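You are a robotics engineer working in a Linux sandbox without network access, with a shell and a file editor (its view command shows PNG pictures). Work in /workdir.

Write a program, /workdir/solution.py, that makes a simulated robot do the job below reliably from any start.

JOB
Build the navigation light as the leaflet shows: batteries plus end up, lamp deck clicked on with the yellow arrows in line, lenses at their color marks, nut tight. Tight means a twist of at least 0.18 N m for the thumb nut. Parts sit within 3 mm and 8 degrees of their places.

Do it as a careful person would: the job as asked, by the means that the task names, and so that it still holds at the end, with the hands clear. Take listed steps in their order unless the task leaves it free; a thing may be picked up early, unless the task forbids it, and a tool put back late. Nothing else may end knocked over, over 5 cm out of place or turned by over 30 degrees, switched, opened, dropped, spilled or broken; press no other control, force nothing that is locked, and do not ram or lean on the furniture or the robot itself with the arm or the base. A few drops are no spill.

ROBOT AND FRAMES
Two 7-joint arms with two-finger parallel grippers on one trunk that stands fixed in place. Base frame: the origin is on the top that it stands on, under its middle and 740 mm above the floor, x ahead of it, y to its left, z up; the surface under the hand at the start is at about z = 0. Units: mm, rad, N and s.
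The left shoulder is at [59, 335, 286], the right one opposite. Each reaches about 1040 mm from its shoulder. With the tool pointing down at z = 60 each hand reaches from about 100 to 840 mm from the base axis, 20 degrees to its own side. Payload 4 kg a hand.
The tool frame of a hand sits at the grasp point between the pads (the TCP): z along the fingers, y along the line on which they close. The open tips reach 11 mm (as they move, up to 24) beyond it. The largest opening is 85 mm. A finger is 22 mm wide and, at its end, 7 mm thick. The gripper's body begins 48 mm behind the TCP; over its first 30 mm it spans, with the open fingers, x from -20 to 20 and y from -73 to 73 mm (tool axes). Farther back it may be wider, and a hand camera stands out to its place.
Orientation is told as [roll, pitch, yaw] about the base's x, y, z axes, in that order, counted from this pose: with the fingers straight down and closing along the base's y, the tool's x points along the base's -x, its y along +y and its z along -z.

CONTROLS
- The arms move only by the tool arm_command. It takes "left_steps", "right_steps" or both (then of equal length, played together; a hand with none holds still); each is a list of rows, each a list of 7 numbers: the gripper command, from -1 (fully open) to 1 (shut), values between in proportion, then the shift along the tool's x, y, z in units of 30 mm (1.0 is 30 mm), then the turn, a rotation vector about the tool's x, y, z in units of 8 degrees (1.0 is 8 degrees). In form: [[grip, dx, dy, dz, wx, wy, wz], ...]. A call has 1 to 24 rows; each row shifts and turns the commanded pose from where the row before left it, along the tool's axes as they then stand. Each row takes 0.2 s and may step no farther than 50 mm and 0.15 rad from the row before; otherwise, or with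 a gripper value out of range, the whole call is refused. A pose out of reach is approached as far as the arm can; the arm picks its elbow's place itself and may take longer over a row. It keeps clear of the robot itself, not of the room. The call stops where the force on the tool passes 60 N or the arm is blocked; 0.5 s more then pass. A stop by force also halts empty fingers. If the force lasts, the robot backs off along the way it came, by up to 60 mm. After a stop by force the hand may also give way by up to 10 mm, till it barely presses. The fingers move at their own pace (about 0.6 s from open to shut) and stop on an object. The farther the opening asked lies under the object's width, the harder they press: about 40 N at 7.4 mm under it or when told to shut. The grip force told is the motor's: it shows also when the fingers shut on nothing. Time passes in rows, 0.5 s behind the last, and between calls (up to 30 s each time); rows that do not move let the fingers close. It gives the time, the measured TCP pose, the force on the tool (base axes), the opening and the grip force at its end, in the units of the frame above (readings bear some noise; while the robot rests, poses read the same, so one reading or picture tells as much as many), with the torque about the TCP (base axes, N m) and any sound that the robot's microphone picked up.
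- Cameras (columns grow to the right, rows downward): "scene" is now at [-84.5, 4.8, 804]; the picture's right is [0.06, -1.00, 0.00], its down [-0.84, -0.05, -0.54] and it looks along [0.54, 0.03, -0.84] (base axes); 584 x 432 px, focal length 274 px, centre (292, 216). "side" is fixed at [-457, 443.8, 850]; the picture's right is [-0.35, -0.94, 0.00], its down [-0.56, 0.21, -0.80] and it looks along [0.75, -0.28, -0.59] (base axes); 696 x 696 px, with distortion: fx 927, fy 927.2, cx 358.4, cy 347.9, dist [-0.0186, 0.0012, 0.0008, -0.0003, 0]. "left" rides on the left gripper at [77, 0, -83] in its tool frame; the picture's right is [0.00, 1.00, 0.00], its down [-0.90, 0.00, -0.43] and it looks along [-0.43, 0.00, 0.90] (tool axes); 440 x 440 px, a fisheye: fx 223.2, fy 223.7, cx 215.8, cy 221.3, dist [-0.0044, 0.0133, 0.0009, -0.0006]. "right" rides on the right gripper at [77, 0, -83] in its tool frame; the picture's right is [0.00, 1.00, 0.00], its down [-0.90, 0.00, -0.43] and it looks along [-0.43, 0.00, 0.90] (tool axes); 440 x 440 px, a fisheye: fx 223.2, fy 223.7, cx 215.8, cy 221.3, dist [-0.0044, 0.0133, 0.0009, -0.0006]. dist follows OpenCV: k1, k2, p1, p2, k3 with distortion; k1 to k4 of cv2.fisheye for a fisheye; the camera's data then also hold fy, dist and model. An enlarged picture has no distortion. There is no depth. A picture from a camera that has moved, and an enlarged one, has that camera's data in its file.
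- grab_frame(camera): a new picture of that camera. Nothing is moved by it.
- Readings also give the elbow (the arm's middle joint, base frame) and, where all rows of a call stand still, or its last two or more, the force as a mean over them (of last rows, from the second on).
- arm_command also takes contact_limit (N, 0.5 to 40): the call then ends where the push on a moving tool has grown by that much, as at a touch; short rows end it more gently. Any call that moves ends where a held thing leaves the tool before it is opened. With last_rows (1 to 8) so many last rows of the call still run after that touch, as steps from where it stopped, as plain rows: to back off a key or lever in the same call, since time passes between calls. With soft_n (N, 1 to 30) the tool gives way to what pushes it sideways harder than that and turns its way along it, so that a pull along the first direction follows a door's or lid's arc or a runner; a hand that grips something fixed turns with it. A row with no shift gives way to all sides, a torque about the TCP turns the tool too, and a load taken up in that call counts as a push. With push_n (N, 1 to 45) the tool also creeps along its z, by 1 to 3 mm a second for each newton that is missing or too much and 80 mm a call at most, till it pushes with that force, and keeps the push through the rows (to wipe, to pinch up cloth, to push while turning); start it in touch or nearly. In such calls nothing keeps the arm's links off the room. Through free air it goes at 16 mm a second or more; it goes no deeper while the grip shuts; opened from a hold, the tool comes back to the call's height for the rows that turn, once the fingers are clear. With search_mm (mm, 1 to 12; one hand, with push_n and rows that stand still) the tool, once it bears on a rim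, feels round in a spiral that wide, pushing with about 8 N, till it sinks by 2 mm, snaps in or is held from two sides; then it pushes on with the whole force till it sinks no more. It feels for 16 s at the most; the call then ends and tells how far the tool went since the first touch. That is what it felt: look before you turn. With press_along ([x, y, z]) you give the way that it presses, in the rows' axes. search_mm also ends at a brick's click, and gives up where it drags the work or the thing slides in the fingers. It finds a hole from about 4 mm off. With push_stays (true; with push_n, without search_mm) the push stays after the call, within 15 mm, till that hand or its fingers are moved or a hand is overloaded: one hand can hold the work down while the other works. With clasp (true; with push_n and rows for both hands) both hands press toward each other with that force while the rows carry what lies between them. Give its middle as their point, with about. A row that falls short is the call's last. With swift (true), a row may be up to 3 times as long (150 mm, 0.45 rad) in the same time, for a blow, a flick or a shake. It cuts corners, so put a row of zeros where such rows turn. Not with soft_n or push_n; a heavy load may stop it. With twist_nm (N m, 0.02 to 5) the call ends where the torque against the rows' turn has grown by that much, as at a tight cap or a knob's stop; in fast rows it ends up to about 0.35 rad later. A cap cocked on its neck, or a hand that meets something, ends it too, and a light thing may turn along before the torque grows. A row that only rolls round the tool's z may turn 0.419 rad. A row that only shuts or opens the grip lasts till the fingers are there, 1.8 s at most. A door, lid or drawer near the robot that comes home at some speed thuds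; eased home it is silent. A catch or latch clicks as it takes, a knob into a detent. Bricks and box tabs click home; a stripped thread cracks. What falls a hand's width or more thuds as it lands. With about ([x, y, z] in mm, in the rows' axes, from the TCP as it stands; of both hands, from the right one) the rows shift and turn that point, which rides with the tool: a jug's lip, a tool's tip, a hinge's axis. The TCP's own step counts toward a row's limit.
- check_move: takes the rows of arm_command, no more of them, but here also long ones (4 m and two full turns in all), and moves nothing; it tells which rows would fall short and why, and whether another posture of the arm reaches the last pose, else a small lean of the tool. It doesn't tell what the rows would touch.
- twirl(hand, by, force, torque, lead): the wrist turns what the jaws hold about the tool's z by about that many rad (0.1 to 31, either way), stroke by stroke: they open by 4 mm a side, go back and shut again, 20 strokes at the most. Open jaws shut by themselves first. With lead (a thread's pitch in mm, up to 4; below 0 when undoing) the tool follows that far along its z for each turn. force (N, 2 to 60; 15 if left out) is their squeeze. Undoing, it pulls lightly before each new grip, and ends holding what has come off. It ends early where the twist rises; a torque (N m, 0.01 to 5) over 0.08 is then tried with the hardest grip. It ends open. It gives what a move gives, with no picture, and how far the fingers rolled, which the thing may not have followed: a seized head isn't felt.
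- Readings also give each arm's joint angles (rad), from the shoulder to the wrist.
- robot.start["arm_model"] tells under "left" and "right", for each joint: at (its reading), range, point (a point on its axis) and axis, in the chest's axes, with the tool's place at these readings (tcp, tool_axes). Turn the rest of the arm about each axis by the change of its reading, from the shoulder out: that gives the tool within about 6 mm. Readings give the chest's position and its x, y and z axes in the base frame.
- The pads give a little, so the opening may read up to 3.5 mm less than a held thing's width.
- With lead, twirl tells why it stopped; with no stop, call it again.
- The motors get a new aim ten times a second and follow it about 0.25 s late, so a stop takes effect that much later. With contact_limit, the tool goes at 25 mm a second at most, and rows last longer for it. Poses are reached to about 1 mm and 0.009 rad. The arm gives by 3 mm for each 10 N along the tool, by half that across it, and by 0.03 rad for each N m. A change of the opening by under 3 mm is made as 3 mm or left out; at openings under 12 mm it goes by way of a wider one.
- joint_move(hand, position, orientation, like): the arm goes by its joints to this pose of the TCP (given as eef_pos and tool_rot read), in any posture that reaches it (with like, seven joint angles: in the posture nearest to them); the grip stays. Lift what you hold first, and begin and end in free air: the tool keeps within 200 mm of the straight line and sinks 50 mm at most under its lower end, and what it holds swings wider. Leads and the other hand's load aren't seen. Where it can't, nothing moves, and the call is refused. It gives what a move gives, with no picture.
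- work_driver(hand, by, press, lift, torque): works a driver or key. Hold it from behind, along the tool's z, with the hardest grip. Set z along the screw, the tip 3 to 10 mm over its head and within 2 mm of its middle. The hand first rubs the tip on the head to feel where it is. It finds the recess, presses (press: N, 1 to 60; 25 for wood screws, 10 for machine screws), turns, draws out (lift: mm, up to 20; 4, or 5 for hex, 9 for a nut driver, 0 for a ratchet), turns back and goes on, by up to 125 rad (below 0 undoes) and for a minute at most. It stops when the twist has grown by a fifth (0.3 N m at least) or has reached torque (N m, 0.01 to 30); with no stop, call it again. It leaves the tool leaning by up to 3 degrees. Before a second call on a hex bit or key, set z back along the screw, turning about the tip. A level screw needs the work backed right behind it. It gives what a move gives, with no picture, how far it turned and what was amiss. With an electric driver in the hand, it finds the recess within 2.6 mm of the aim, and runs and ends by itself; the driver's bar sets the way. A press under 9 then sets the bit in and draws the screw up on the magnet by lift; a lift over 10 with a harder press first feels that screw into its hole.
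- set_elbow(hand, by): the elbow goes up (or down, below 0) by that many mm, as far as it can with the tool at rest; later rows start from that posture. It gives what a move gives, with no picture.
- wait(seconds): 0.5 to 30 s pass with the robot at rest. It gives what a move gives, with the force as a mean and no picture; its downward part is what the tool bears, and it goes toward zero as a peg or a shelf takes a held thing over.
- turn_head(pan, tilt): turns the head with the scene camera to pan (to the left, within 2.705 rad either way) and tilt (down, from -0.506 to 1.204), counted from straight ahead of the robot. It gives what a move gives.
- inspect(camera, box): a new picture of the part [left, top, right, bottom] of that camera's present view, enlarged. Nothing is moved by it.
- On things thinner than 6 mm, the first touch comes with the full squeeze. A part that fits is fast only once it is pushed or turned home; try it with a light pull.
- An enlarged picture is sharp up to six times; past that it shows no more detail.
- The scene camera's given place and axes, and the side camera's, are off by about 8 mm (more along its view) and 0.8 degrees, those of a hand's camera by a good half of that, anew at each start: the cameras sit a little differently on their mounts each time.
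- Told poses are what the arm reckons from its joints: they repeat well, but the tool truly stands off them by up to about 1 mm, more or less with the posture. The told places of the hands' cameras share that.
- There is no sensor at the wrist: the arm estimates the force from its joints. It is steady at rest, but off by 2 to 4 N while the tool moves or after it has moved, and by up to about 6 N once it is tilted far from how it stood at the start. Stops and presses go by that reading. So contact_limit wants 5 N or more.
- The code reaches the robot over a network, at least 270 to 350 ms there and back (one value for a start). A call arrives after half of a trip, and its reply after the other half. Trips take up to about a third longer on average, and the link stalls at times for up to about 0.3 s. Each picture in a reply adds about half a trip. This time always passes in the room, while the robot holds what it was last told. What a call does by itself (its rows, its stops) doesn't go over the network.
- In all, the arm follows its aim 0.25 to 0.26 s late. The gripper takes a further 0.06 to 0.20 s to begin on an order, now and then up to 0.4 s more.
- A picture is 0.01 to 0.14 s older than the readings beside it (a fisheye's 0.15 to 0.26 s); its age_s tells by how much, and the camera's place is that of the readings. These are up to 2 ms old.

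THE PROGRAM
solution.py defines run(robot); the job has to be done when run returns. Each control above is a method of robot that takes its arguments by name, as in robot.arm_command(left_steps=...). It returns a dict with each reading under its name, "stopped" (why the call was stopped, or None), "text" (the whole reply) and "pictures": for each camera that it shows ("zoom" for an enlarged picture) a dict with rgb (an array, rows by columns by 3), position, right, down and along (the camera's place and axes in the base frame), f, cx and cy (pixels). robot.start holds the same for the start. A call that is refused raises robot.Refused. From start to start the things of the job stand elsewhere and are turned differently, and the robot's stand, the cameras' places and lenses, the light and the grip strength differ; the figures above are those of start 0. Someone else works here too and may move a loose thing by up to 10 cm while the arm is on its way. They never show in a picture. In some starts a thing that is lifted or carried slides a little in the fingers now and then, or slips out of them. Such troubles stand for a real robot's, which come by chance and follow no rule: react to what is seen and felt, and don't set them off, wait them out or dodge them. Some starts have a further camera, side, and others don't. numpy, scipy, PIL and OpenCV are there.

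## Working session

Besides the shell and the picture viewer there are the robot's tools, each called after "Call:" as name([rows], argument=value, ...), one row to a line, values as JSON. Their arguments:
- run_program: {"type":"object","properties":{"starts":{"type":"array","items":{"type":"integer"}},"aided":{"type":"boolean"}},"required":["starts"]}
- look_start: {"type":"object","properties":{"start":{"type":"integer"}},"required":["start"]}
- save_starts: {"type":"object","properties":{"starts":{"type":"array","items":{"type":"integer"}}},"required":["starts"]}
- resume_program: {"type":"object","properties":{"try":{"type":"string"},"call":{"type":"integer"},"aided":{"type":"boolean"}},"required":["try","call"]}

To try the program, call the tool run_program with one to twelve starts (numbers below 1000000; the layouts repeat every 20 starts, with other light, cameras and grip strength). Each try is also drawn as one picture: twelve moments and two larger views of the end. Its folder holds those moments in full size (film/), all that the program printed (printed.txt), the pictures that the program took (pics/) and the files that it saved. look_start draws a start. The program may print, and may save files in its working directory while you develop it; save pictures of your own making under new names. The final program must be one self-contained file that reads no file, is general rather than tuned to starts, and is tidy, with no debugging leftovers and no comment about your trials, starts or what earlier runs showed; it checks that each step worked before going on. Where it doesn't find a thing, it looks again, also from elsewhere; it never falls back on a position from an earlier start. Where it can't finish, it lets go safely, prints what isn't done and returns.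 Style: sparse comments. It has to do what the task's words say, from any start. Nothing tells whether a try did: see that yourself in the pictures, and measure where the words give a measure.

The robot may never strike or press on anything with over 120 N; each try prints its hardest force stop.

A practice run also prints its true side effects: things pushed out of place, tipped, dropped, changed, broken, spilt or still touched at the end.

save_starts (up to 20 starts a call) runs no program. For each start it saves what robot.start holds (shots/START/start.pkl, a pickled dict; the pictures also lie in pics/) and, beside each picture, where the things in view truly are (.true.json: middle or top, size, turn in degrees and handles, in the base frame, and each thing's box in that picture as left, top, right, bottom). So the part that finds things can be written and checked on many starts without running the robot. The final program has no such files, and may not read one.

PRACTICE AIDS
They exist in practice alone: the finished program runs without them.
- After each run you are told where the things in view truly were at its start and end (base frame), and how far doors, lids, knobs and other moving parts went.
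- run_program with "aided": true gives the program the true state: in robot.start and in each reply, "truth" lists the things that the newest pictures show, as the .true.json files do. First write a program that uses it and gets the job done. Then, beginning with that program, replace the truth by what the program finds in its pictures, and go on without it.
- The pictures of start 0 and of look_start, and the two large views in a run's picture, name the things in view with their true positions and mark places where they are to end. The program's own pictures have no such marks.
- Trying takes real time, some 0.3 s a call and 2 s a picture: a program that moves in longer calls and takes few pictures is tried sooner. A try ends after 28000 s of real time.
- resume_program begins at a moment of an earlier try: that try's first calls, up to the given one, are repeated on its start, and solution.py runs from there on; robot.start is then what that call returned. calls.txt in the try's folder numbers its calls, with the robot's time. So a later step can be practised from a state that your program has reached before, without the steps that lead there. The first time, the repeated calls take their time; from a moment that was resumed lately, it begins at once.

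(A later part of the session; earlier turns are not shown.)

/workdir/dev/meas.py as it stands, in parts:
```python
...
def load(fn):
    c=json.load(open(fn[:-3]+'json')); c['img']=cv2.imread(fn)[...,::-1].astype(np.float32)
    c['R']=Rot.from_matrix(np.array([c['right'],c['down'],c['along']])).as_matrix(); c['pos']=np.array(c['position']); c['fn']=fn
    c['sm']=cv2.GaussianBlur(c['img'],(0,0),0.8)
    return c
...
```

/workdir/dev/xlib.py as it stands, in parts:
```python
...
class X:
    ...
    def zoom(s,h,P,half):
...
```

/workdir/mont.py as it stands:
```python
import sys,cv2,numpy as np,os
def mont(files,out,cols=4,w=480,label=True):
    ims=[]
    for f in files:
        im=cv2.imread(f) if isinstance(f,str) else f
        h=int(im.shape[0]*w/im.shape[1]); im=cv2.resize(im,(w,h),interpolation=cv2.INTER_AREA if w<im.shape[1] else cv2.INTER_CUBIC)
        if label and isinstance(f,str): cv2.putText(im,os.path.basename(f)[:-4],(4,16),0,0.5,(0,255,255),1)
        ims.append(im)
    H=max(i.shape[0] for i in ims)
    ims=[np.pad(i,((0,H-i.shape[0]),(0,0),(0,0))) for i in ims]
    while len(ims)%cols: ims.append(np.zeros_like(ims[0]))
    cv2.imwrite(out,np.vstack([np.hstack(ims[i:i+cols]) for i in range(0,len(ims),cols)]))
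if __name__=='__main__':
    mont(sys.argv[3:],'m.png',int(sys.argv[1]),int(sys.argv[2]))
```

View /workdir/m.png

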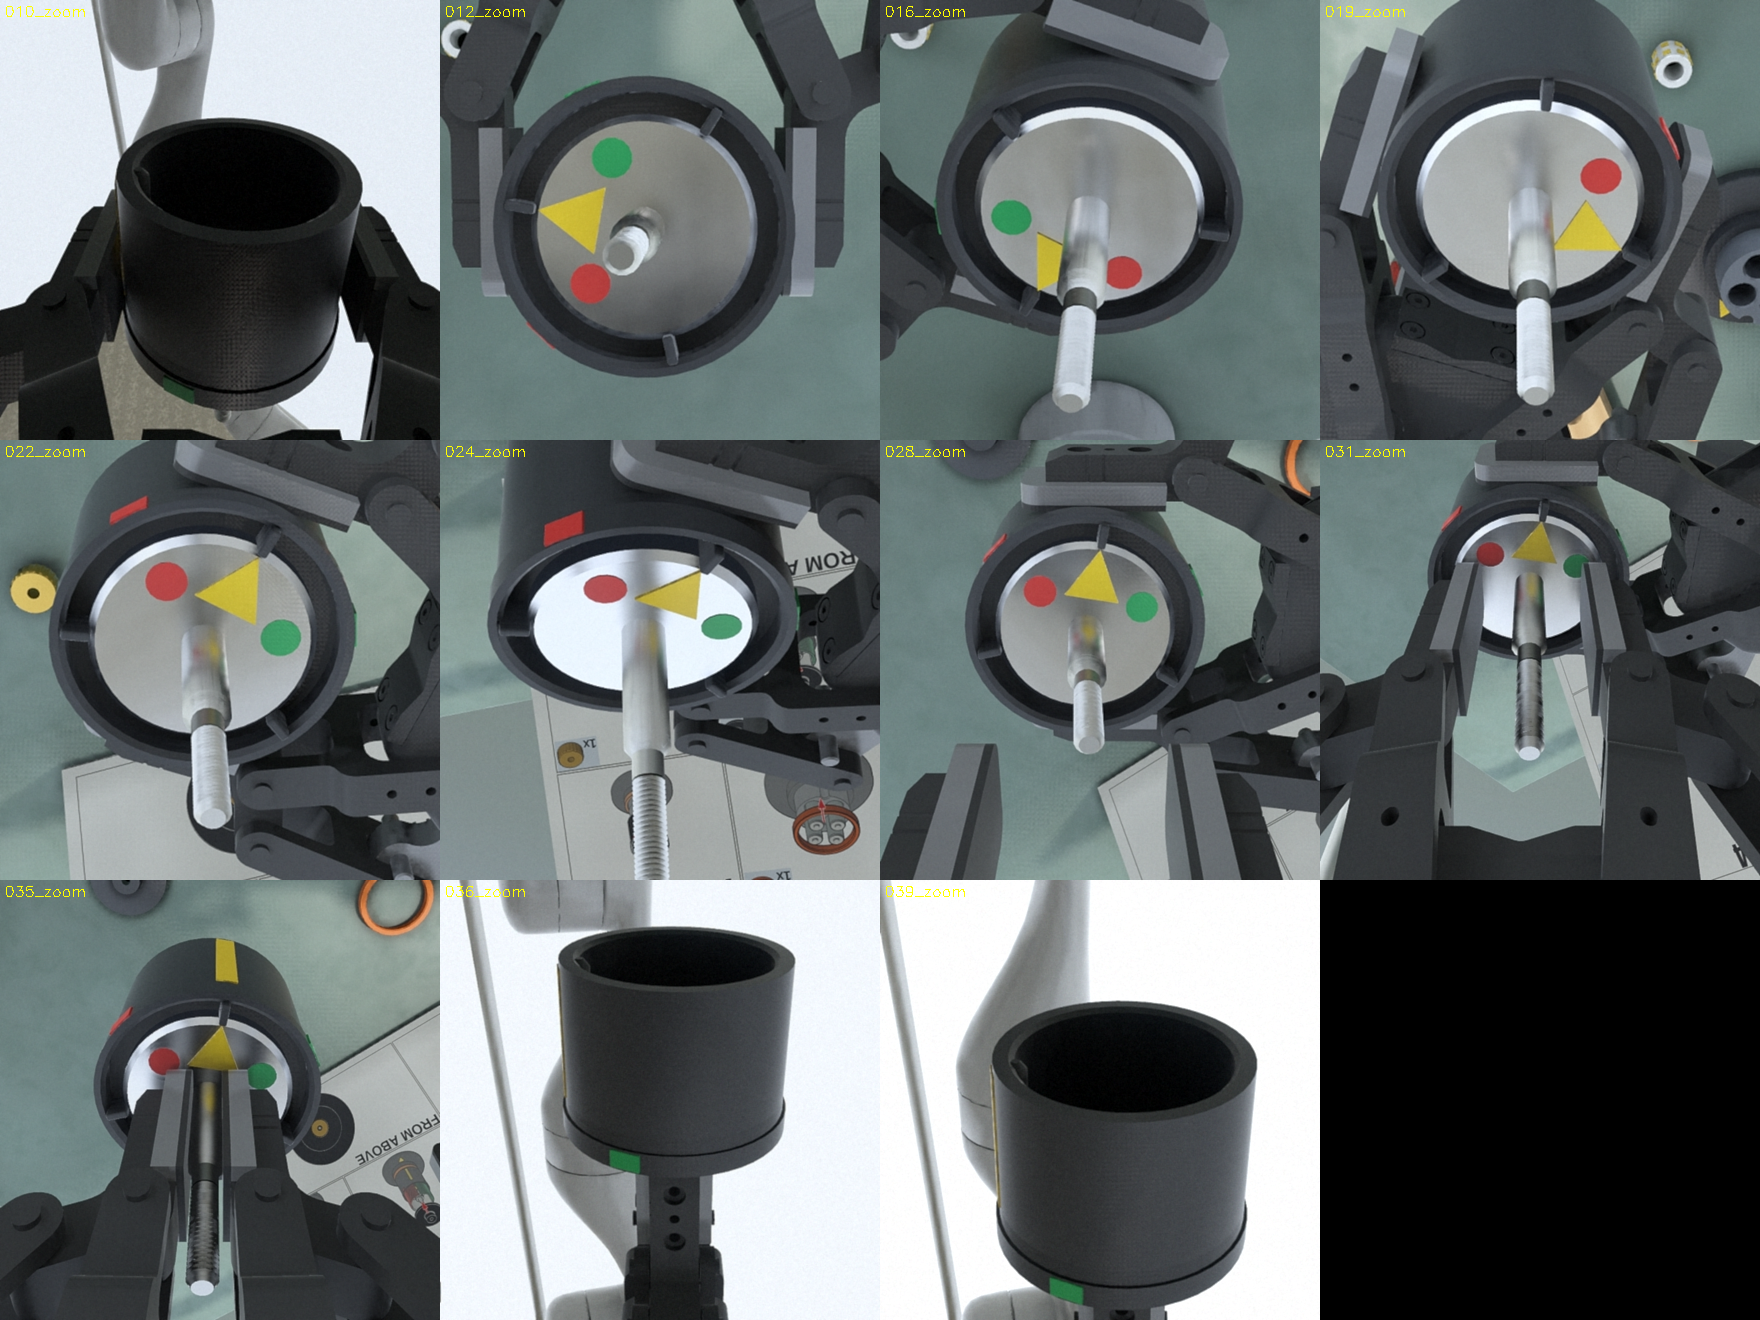

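```bash
cd /workdir && python3 mont.py 6 330 $(ls runs/005_start2/pics/*zoom.png) && cp m.png m2.png && python3 mont.py 5 380 $(ls runs/004_start2/pics/*zoom.png | head -10)
```

```text
(no output)
```

View /workdir/m2.png

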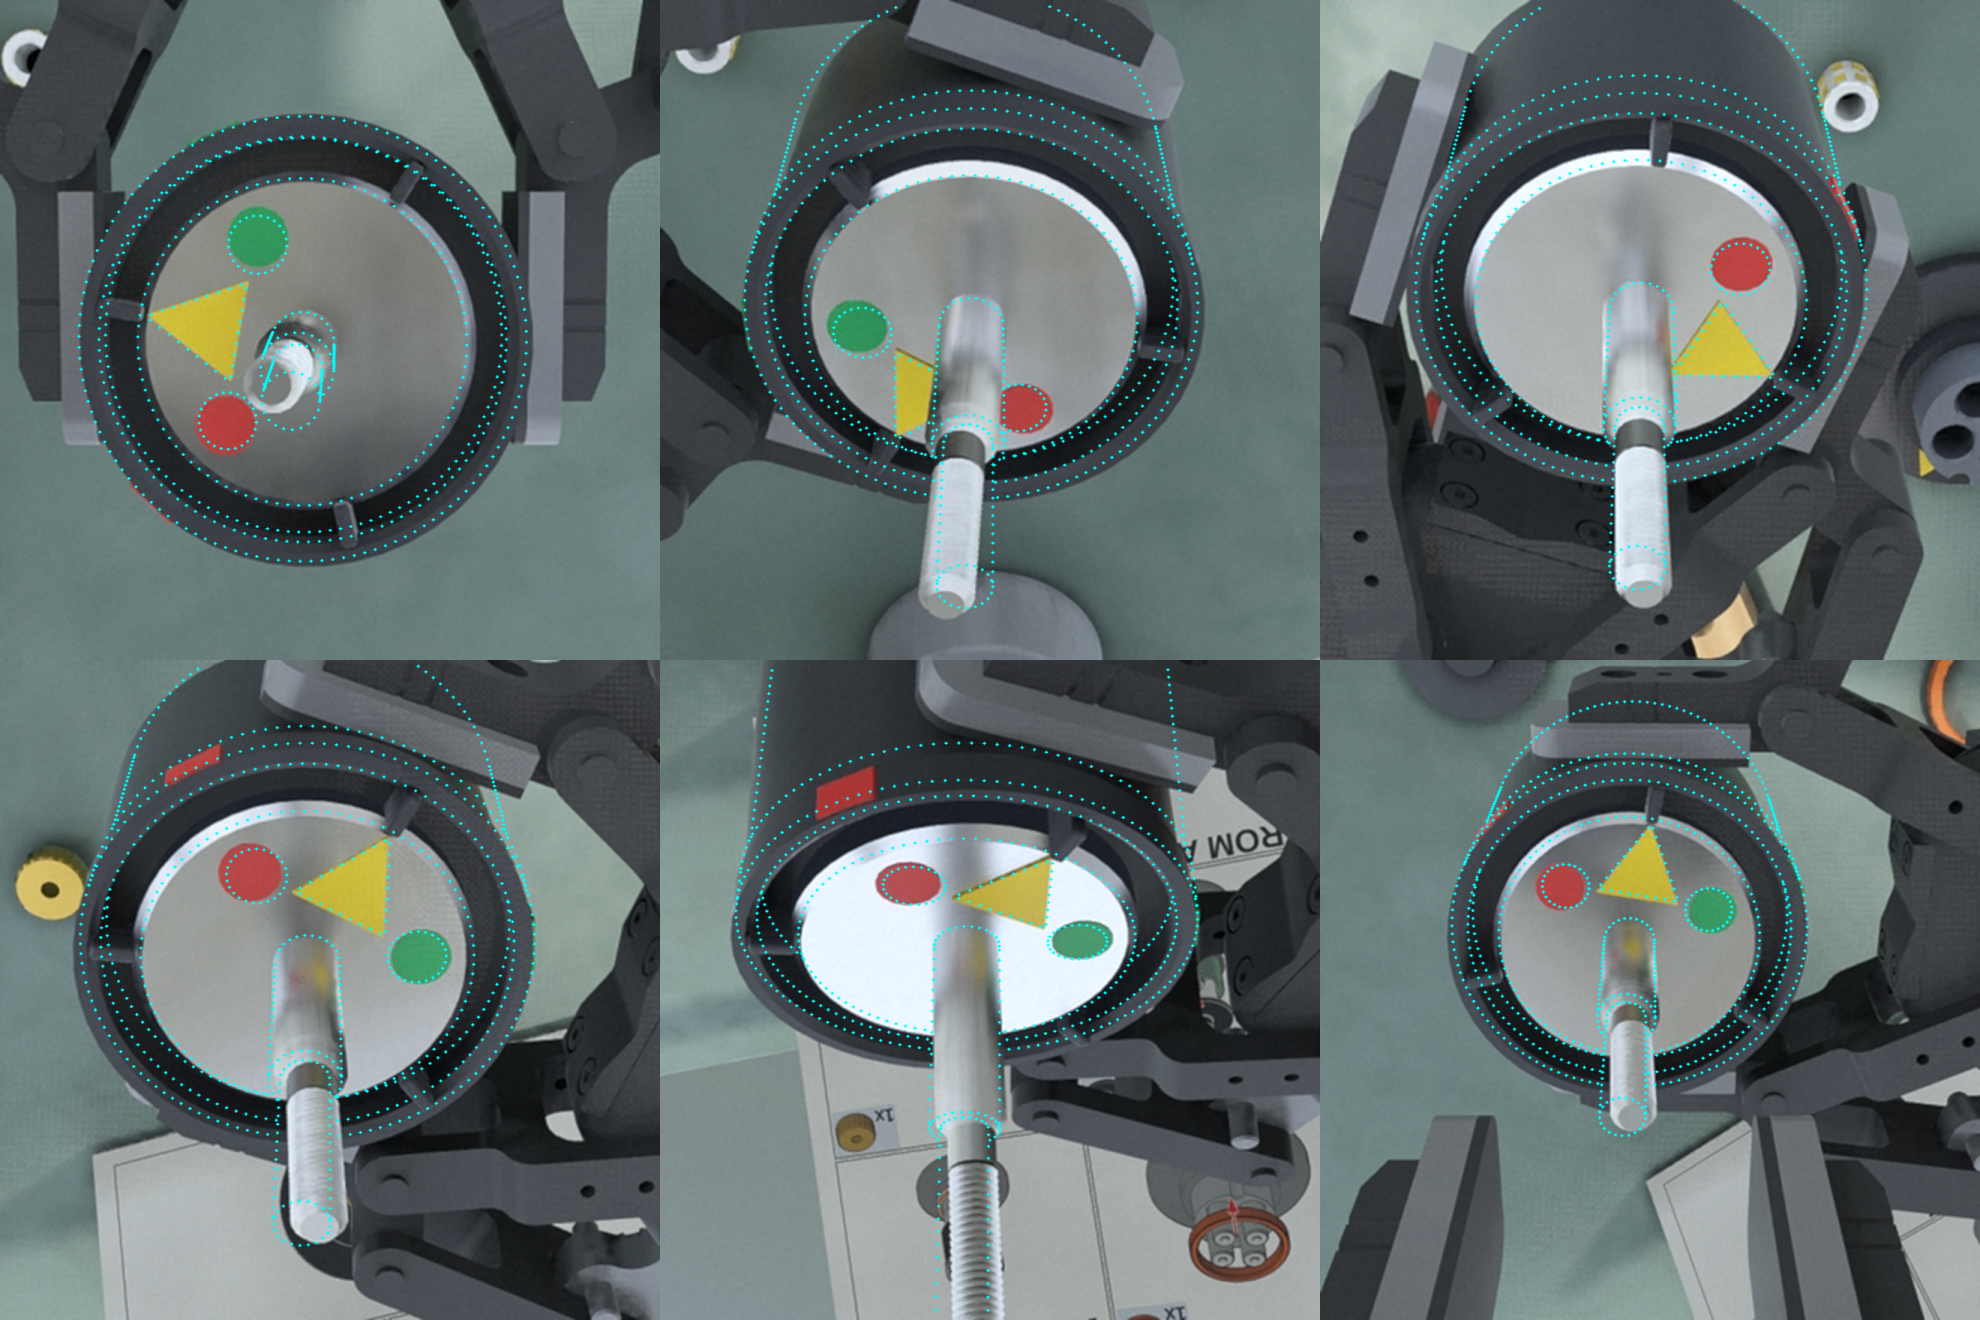

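View /workdir/m.png

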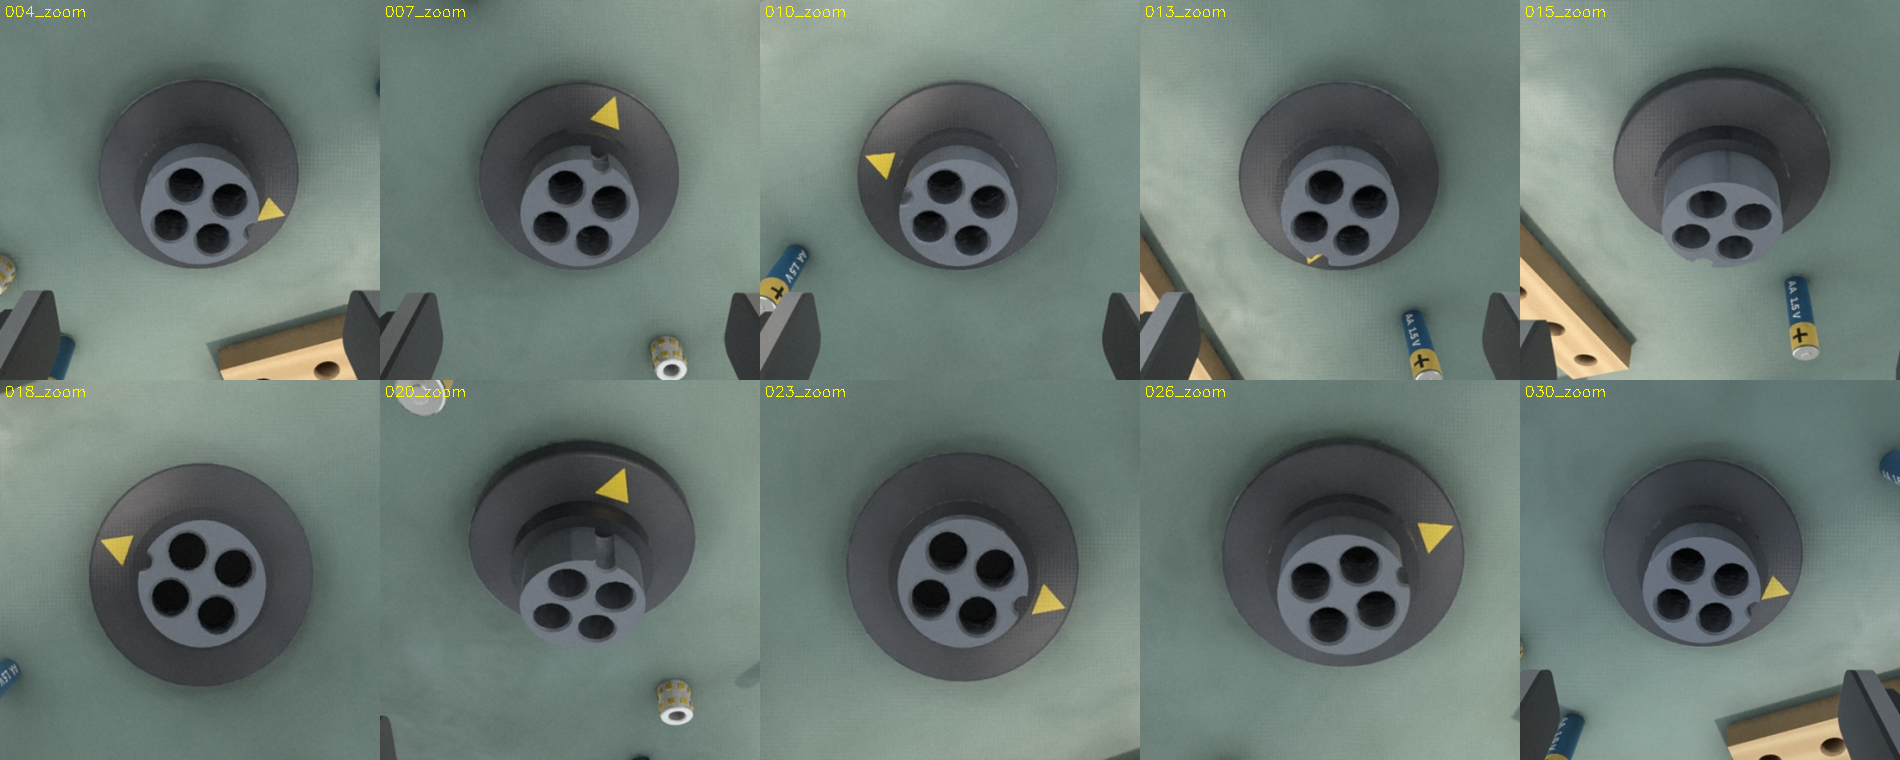

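```bash
cd /workdir && python3 mont.py 3 640 $(ls runs/009_start20/pics/*zoom.png runs/009_start23/pics/*zoom.png) && python3 -c "
import json
for t in json.load(open('runs/009_start20/truth.json')): print(t)
"; cat shots/3/pics/000_scene.true.json | head -c 1500
```

```text
{'name': 'light base', 'centre': [557.0, 161.0, 22.0], 'size': [100.0, 100.0, 44.0], 'yaw': 114.0, 'tilt': 0, 'foot_top_z': [0.0, 44.0]}
{'name': 'battery', 'centre': [396.0, 3.0, 25.0], 'size': [14.0, 14.0, 50.0], 'yaw': -11.0, 'tilt': 0, 'foot_top_z': [0.0, 50.0]}
{'name': 'battery', 'centre': [756.0, -30.0, 25.0], 'size': [14.0, 14.0, 50.0], 'yaw': 156.0, 'tilt': 0, 'foot_top_z': [0.0, 50.0]}
{'name': 'battery', 'centre': [524.0, 7.0, 25.0], 'size': [14.0, 14.0, 50.0], 'yaw': 29.0, 'tilt': 0, 'foot_top_z': [0.0, 50.0]}
{'name': 'battery', 'centre': [686.0, 19.0, 25.0], 'size': [14.0, 14.0, 50.0], 'yaw': 74.0, 'tilt': 0, 'foot_top_z': [0.0, 50.0]}
{'name': 'seal ring', 'centre': [701.0, 159.0, 4.0], 'size': [61.0, 61.0, 8.0], 'yaw': -117.0, 'tilt': 0, 'foot_top_z': [0.0, 8.0]}
{'name': 'lamp ring', 'centre': [362.0, 139.0, 10.0], 'size': [18.0, 17.0, 20.0], 'yaw': 105.0, 'tilt': 0, 'foot_top_z': [0.0, 20.0]}
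{'name': 'lens segment', 'centre': [755.0, -111.0, 18.0], 'size': [13.0, 44.0, 36.0], 'yaw': -101.0, 'tilt': 0, 'foot_top_z': [0.0, 36.0]}
{'name': 'lens segment', 'centre': [554.0, -134.0, 18.0], 'size': [13.0, 44.0, 36.0], 'yaw': -154.0, 'tilt': 0, 'foot_top_z': [0.0, 36.0]}
{'name': 'lens segment', 'centre': [627.0, -164.0, 18.0], 'size': [17.0, 50.0, 36.0], 'yaw': -112.0, 'tilt': 0, 'foot_top_z': [0.0, 36.0]}
{'name': 'lid', 'centre': [466.0, -116.0, 8.0], 'size': [64.0, 64.0, 16.0], 'yaw': 13.0, 'tilt': 0, 'foot_top_z': [0.0, 17.0]}
{'name': 'lamp deck', 'centre': [223.0, 103.0, 32.0], 'size': [63.0, 63.0, 104.0], 'yaw': 115.0, 'tilt': 89, 'foot_top_z': [-6.0, 69.0]}
{'name': 'thumb nut', 'centre': [235.0, -69.0, 8.0], 'size': [26.0, 26.0, 15.0], 'yaw': 94.0, 'tilt': 0, 'foot_top_z': [0.0, 15.0]}
{'name': 'navigation light leaflet', 'centre': [479.0, -318.0, 133.0], 'size': [420.0, 193.0, 265.0], 'yaw': 178.0, 'tilt': 0, 'foot_top_z': [0.0, 265.0]}
{'name': 'cell block', 'centre': [618.0, -70.0, 9.0], 'size': [160.0, 44.0, 18.0], 'yaw': -180.0, 'tilt': 0, 'foot_top_z': [0.0, 18.0]}
{"time_s": 0.0, "things": [{"name": "light base", "centre": [147.0, 126.0, 22.0], "size": [100.0, 100.0, 44.0], "yaw": 9.0, "tilt": 0, "foot_top_z": [0.0, 44.0], "box": [274, 215, 302, 241]}, {"name": "battery", "centre": [235.0, 95.0, 25.0], "size": [14.0, 14.0, 50.0], "yaw": -178.0, "tilt": 0, "foot_top_z": [0.0, 50.0], "box": [302, 203, 307, 212]}, {"name": "battery", "centre": [257.0, 195.0, 25.0], "size": [14.0, 14.0, 50.0], "yaw": 89.0, "tilt": 0, "foot_top_z": [0.0, 50.0], "box": [278, 189, 283, 198]}, {"name": "battery", "centre": [226.0, 261.0, 25.0], "size": [14.0, 14.0, 50.0], "yaw": 170.0, "tilt": 0, "foot_top_z": [0.0, 50.0], "box": [258, 191, 264, 200]}, {"name": "battery",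 "centre": [233.0, 145.0, 25.0], "size": [14.0, 14.0, 50.0], "yaw": -115.0, "tilt": 0, "foot_top_z": [0.0, 50.0], "box": [289, 199, 293, 208]}, {"name": "seal ring", "centre": [198.0, 399.0, 4.0], "size": [61.0, 61.0, 8.0], "yaw": -7.0, "tilt": 0, "foot_top_z": [0.0, 8.0], "box": [220, 186, 234, 201]}, {"name": "lamp ring", "centre": [59.0, -144.0, 10.0], "size": [18.0, 17.0, 20.0], "yaw": -42.0, "tilt": 0, "foot_top_z": [0.0, 20.0], "box": [352, 274, 359, 280]}, {"name": "lens segment", "centre": [356.0, 47.0, 18.0], "size": [13.0, 44.0, 36.0], "yaw": -166.0, "tilt": 0, "foot_top_z": [0.0, 36.0], "box": [320, 181, 332, 189]}, {"name": "lens segment", "centre": [307.0, 2.0, 18.0], "size": [13.0, 44.0, 36.0], "yaw": -159.0, "tilt": 0, "foot_top_z": [0.0, 36.0], "box": [327, 196, 340, 203]}, {"n
```

View /workdir/m.png

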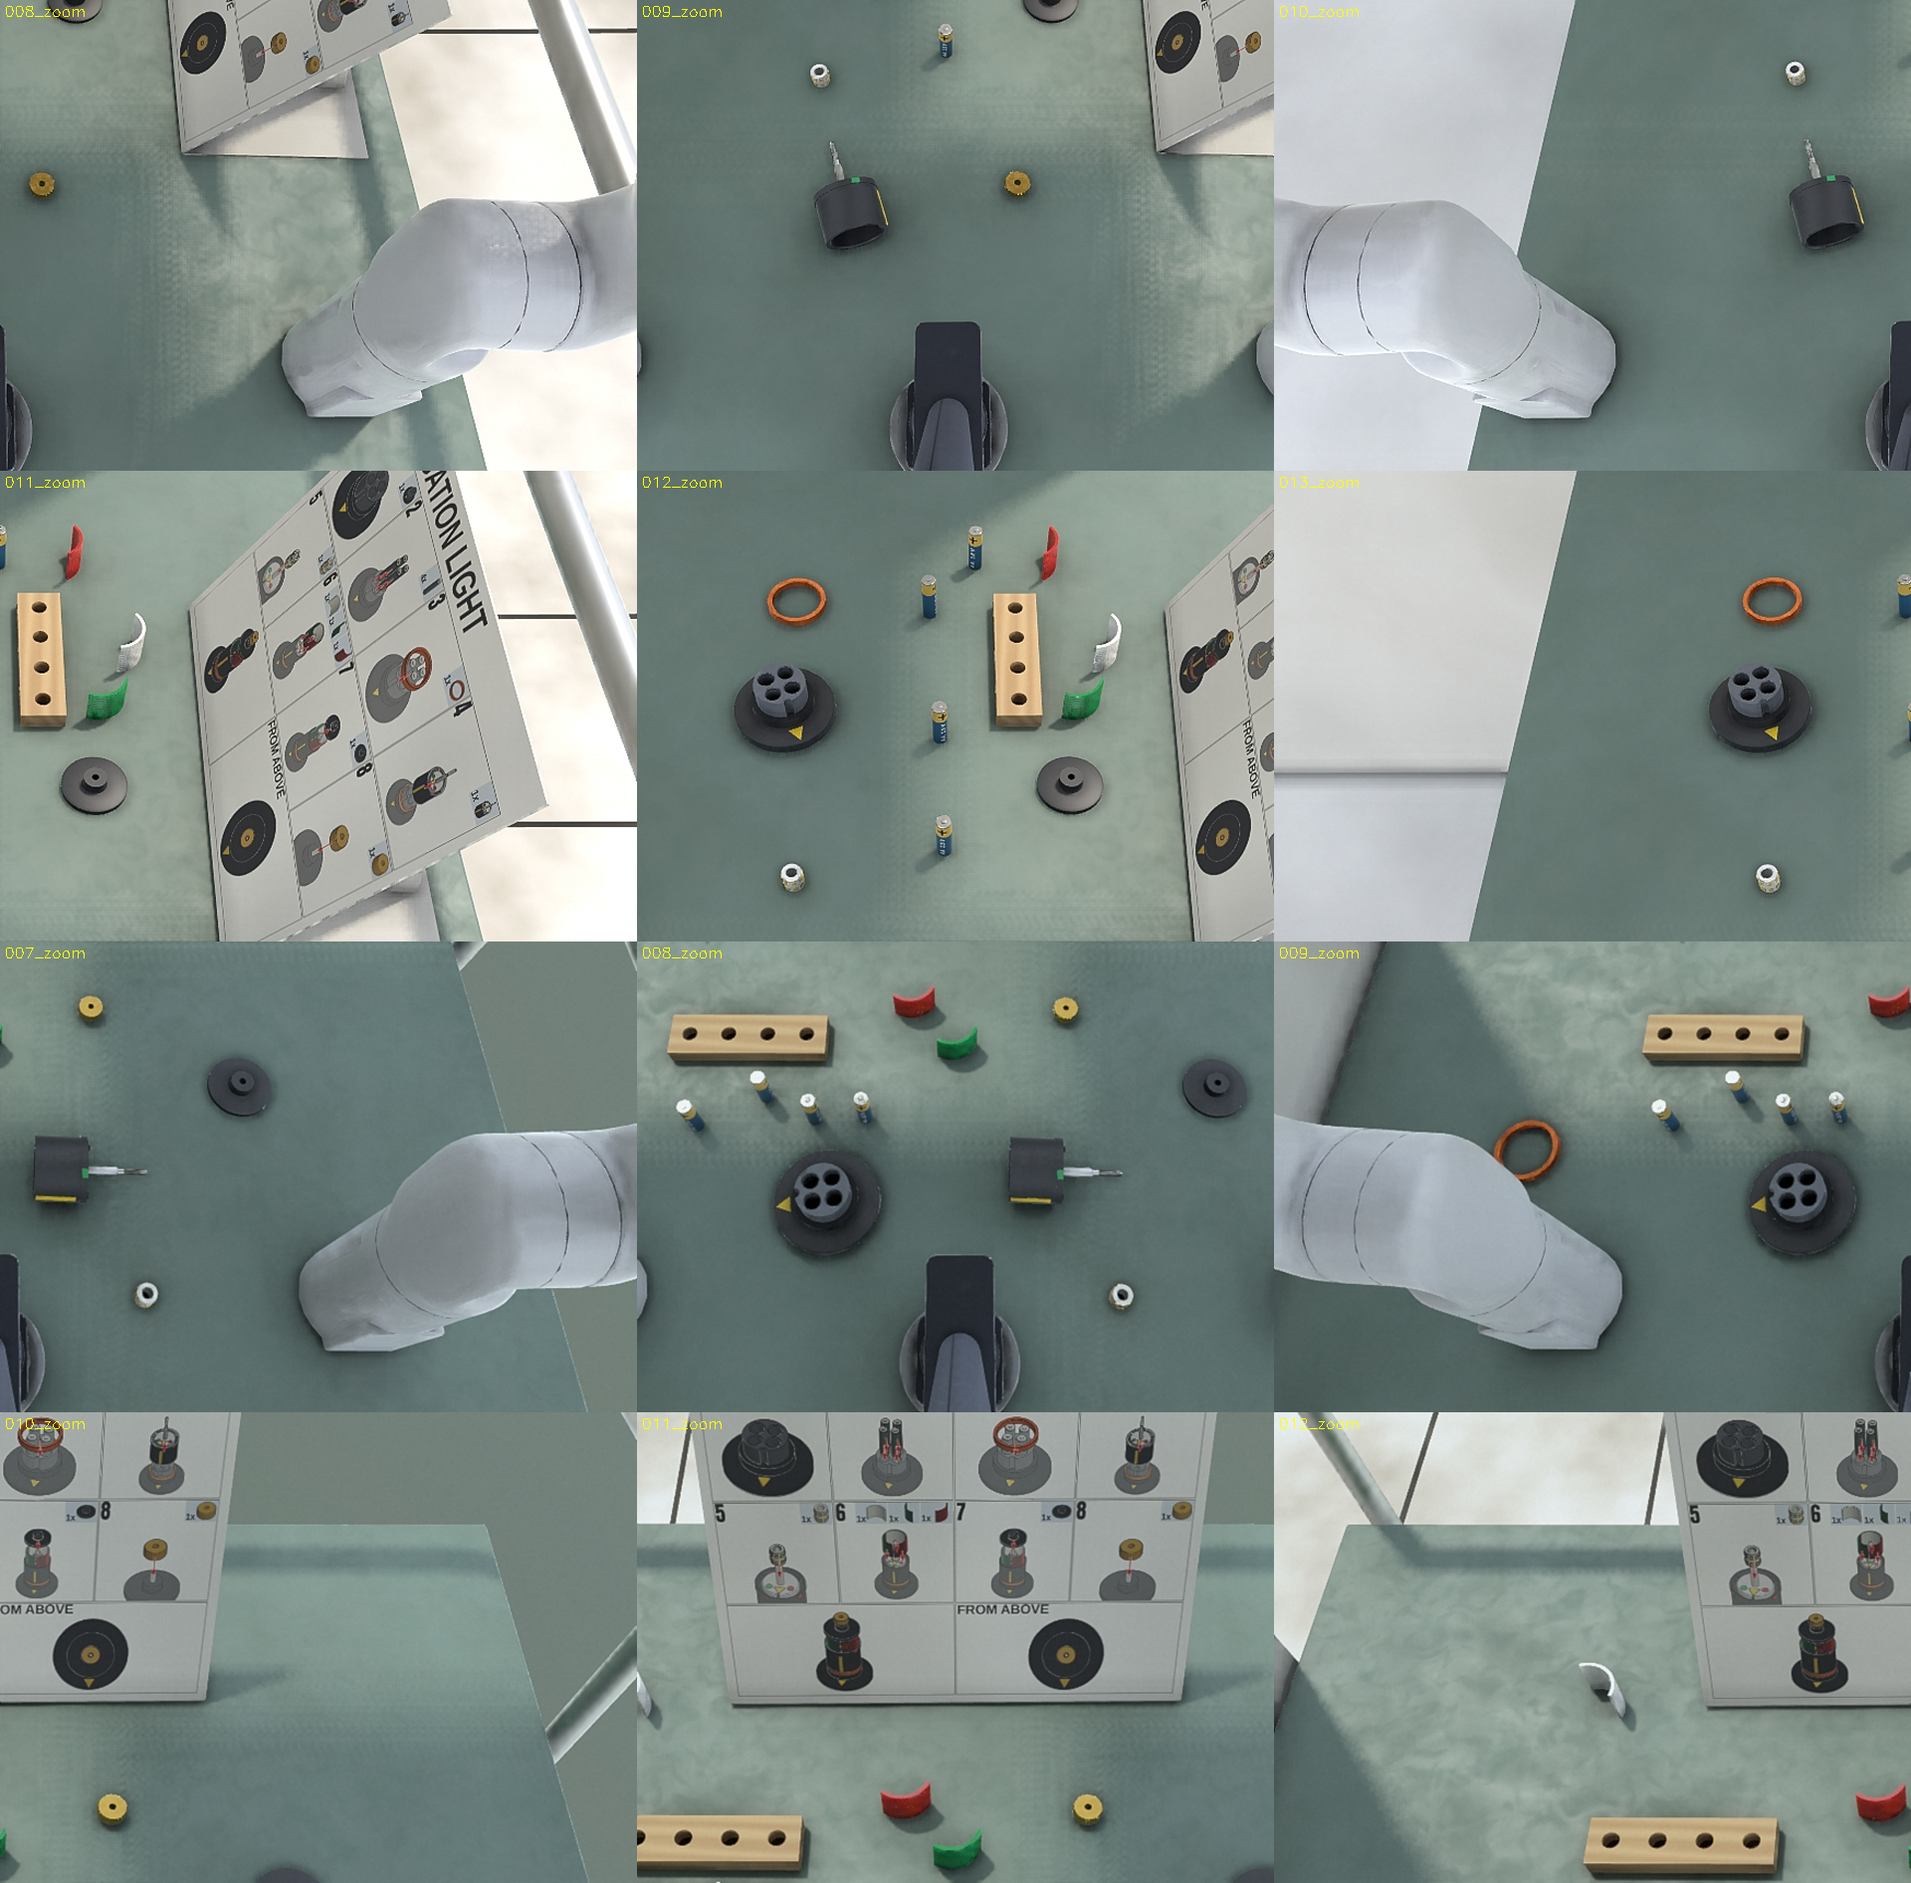

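```bash
cd /workdir && python3 mont.py 7 280 $(for i in 0 1 2 3 4 5 6 7 8 9 10 11 12 13; do echo shots/$i/pics/000_scene.png shots/$i/pics/000_right.png; done) && python3 - <<'E'
import json,glob
for r in ('005','010'):
  for f in sorted(glob.glob(f'runs/{r}_start2/pics/*zoom.json')):
    c=json.load(open(f)); print(f[5:8],f[-13:-10],c['position'],c['along'],round(c['f']),c['cx'],c['cy'])
print(c)
for t in json.load(open('shots/2/pics/000_scene.true.json'))['things']: print(t['name'],t['centre'],t['yaw'])
E
```

```text
005 004 [478.1, 101.8, 204.8] [0.0895, -0.1533, -0.9842] 1169 218.8 226.9
005 006 [428.7, 190.5, 153.0] [0.3544, -0.612, -0.707] 1169 234.9 227.2
005 009 [581.0, 176.6, 151.7] [-0.4561, -0.5434, -0.7047] 1169 218.8 226.9
005 011 [509.8, 314.7, 205.9] [-0.1141, -0.1276, -0.9852] 1171 213.1 221.5
005 013 [576.2, 392.0, 151.2] [-0.4594, -0.5413, -0.7043] 1169 229.6 226.9
005 016 [420.9, 406.3, 152.9] [0.3543, -0.6045, -0.7135] 1169 218.8 216.1
005 021 [411.6, -12.9, 191.5] [0.1706, 0.0022, -0.9853] 1169 224.2 216.1
005 023 [310.2, -12.3, 139.4] [0.7097, -0.0046, -0.7045] 1169 218.8 226.9
005 026 [162.7, -12.0, 145.4] [0.7045, 0.0027, -0.7098] 1300 218.7 227.7
005 028 [281.0, -11.1, 180.3] [0.0878, -0.0011, -0.9962] 1302 218.3 221.7
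005 031 [121.4, -86.6, 160.1] [0.7036, 0.0, -0.7106] 1300 224.6 215.7
005 033 [271.9, -175.0, 179.0] [0.0869, -0.0038, -0.9962] 1059 218.9 231.4
005 036 [178.2, -174.3, 155.4] [0.5715, -0.0059, -0.8206] 1167 218.4 193.9
005 038 [411.6, -257.8, 178.7] [0.0899, 0.0063, -0.996] 1300 236.7 227.7
005 041 [291.8, -258.2, 142.6] [0.707, -0.0011, -0.7072] 1300 218.7 215.7
005 044 [138.7, -222.8, 234.6] [0.2512, 0.3479, -0.9033] 528 219.2 330.0
005 047 [138.6, -222.9, 194.4] [0.2503, 0.3442, -0.9049] 344 216.8 299.6
005 053 [328.2, 115.7, 428.5] [-0.0065, -0.704, -0.7102] 910 210.1 216.9
005 055 [328.7, 29.7, 477.3] [0.0022, -0.2576, -0.9662] 910 223.2 221.1
005 058 [236.4, 91.8, 416.5] [0.4873, -0.5865, -0.6469] 910 219.0 221.1
005 061 [434.1, 106.5, 389.7] [-0.5556, -0.6659, -0.4978] 908 223.2 229.7
005 066 [328.0, 114.0, 428.6] [0.0027, -0.7026, -0.7116] 910 219.0 221.1
005 068 [329.3, 61.0, 465.7] [-0.0005, -0.4237, -0.9058] 909 227.7 221.1
010 010 [384.0, -54.7, 208.2] [-0.5781, -0.6936, 0.4297] 400 220.5 123.6
010 012 [342.0, -106.6, 510.6] [-0.0589, -0.0637, -0.9962] 1003 221.2 218.6
010 016 [425.0, -153.6, 484.5] [-0.4718, 0.1694, -0.8653] 1012 223.9 211.6
010 019 [296.5, -213.3, 483.9] [0.1726, 0.4698, -0.8657] 1000 221.2 207.1
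010 022 [241.5, -87.3, 475.8] [0.4673, -0.1683, -0.8679] 958 221.2 205.2
010 024 [185.0, -66.4, 420.4] [0.7671, -0.2788, -0.5778] 955 221.2 198.3
010 028 [271.8, -70.3, 478.3] [0.331, -0.2757, -0.9024] 728 220.9 200.7
010 031 [271.7, -69.9, 413.1] [0.3314, -0.277, -0.902] 428 222.0 62.2
010 035 [271.4, -70.5, 412.3] [0.3302, -0.2723, -0.9037] 484 219.3 122.9
010 036 [442.4, 14.2, 208.1] [-0.5797, -0.692, 0.4303] 700 220.8 190.9
010 039 [442.4, 14.2, 208.0] [-0.5796, -0.6921, 0.4303] 860 223.3 145.7
{'position': [442.4, 14.2, 208.0], 'right': [0.7678, -0.6406, 0.0039], 'down': [0.273, 0.3327, 0.9027], 'along': [-0.5796, -0.6921, 0.4303], 'f': 859.5, 'cx': 223.3, 'cy': 145.7, 'age_s': 0.218}
light base [284.0, 115.0, 22.0] -40.0
battery [271.0, 216.0, 25.0] -79.0
battery [543.0, 392.0, 25.0] -130.0
battery [360.0, -2.0, 25.0] -171.0
battery [255.0, -87.0, 25.0] 13.0
seal ring [444.0, -13.0, 4.0] 73.0
lamp ring [296.0, -11.0, 10.0] -86.0
lens segment [496.0, 74.0, 18.0] 127.0
lens segment [530.0, 224.0, 18.0] 38.0
lens segment [490.0, 291.0, 18.0] -69.0
lid [285.0, -175.0, 8.0] 19.0
lamp deck [167.0, -182.0, 32.0] -36.0
thumb nut [426.0, -258.0, 8.0] -48.0
cell block [420.0, 168.0, 9.0] -90.0
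navigation light leaflet [651.0, -92.0, 133.0] -92.0
```

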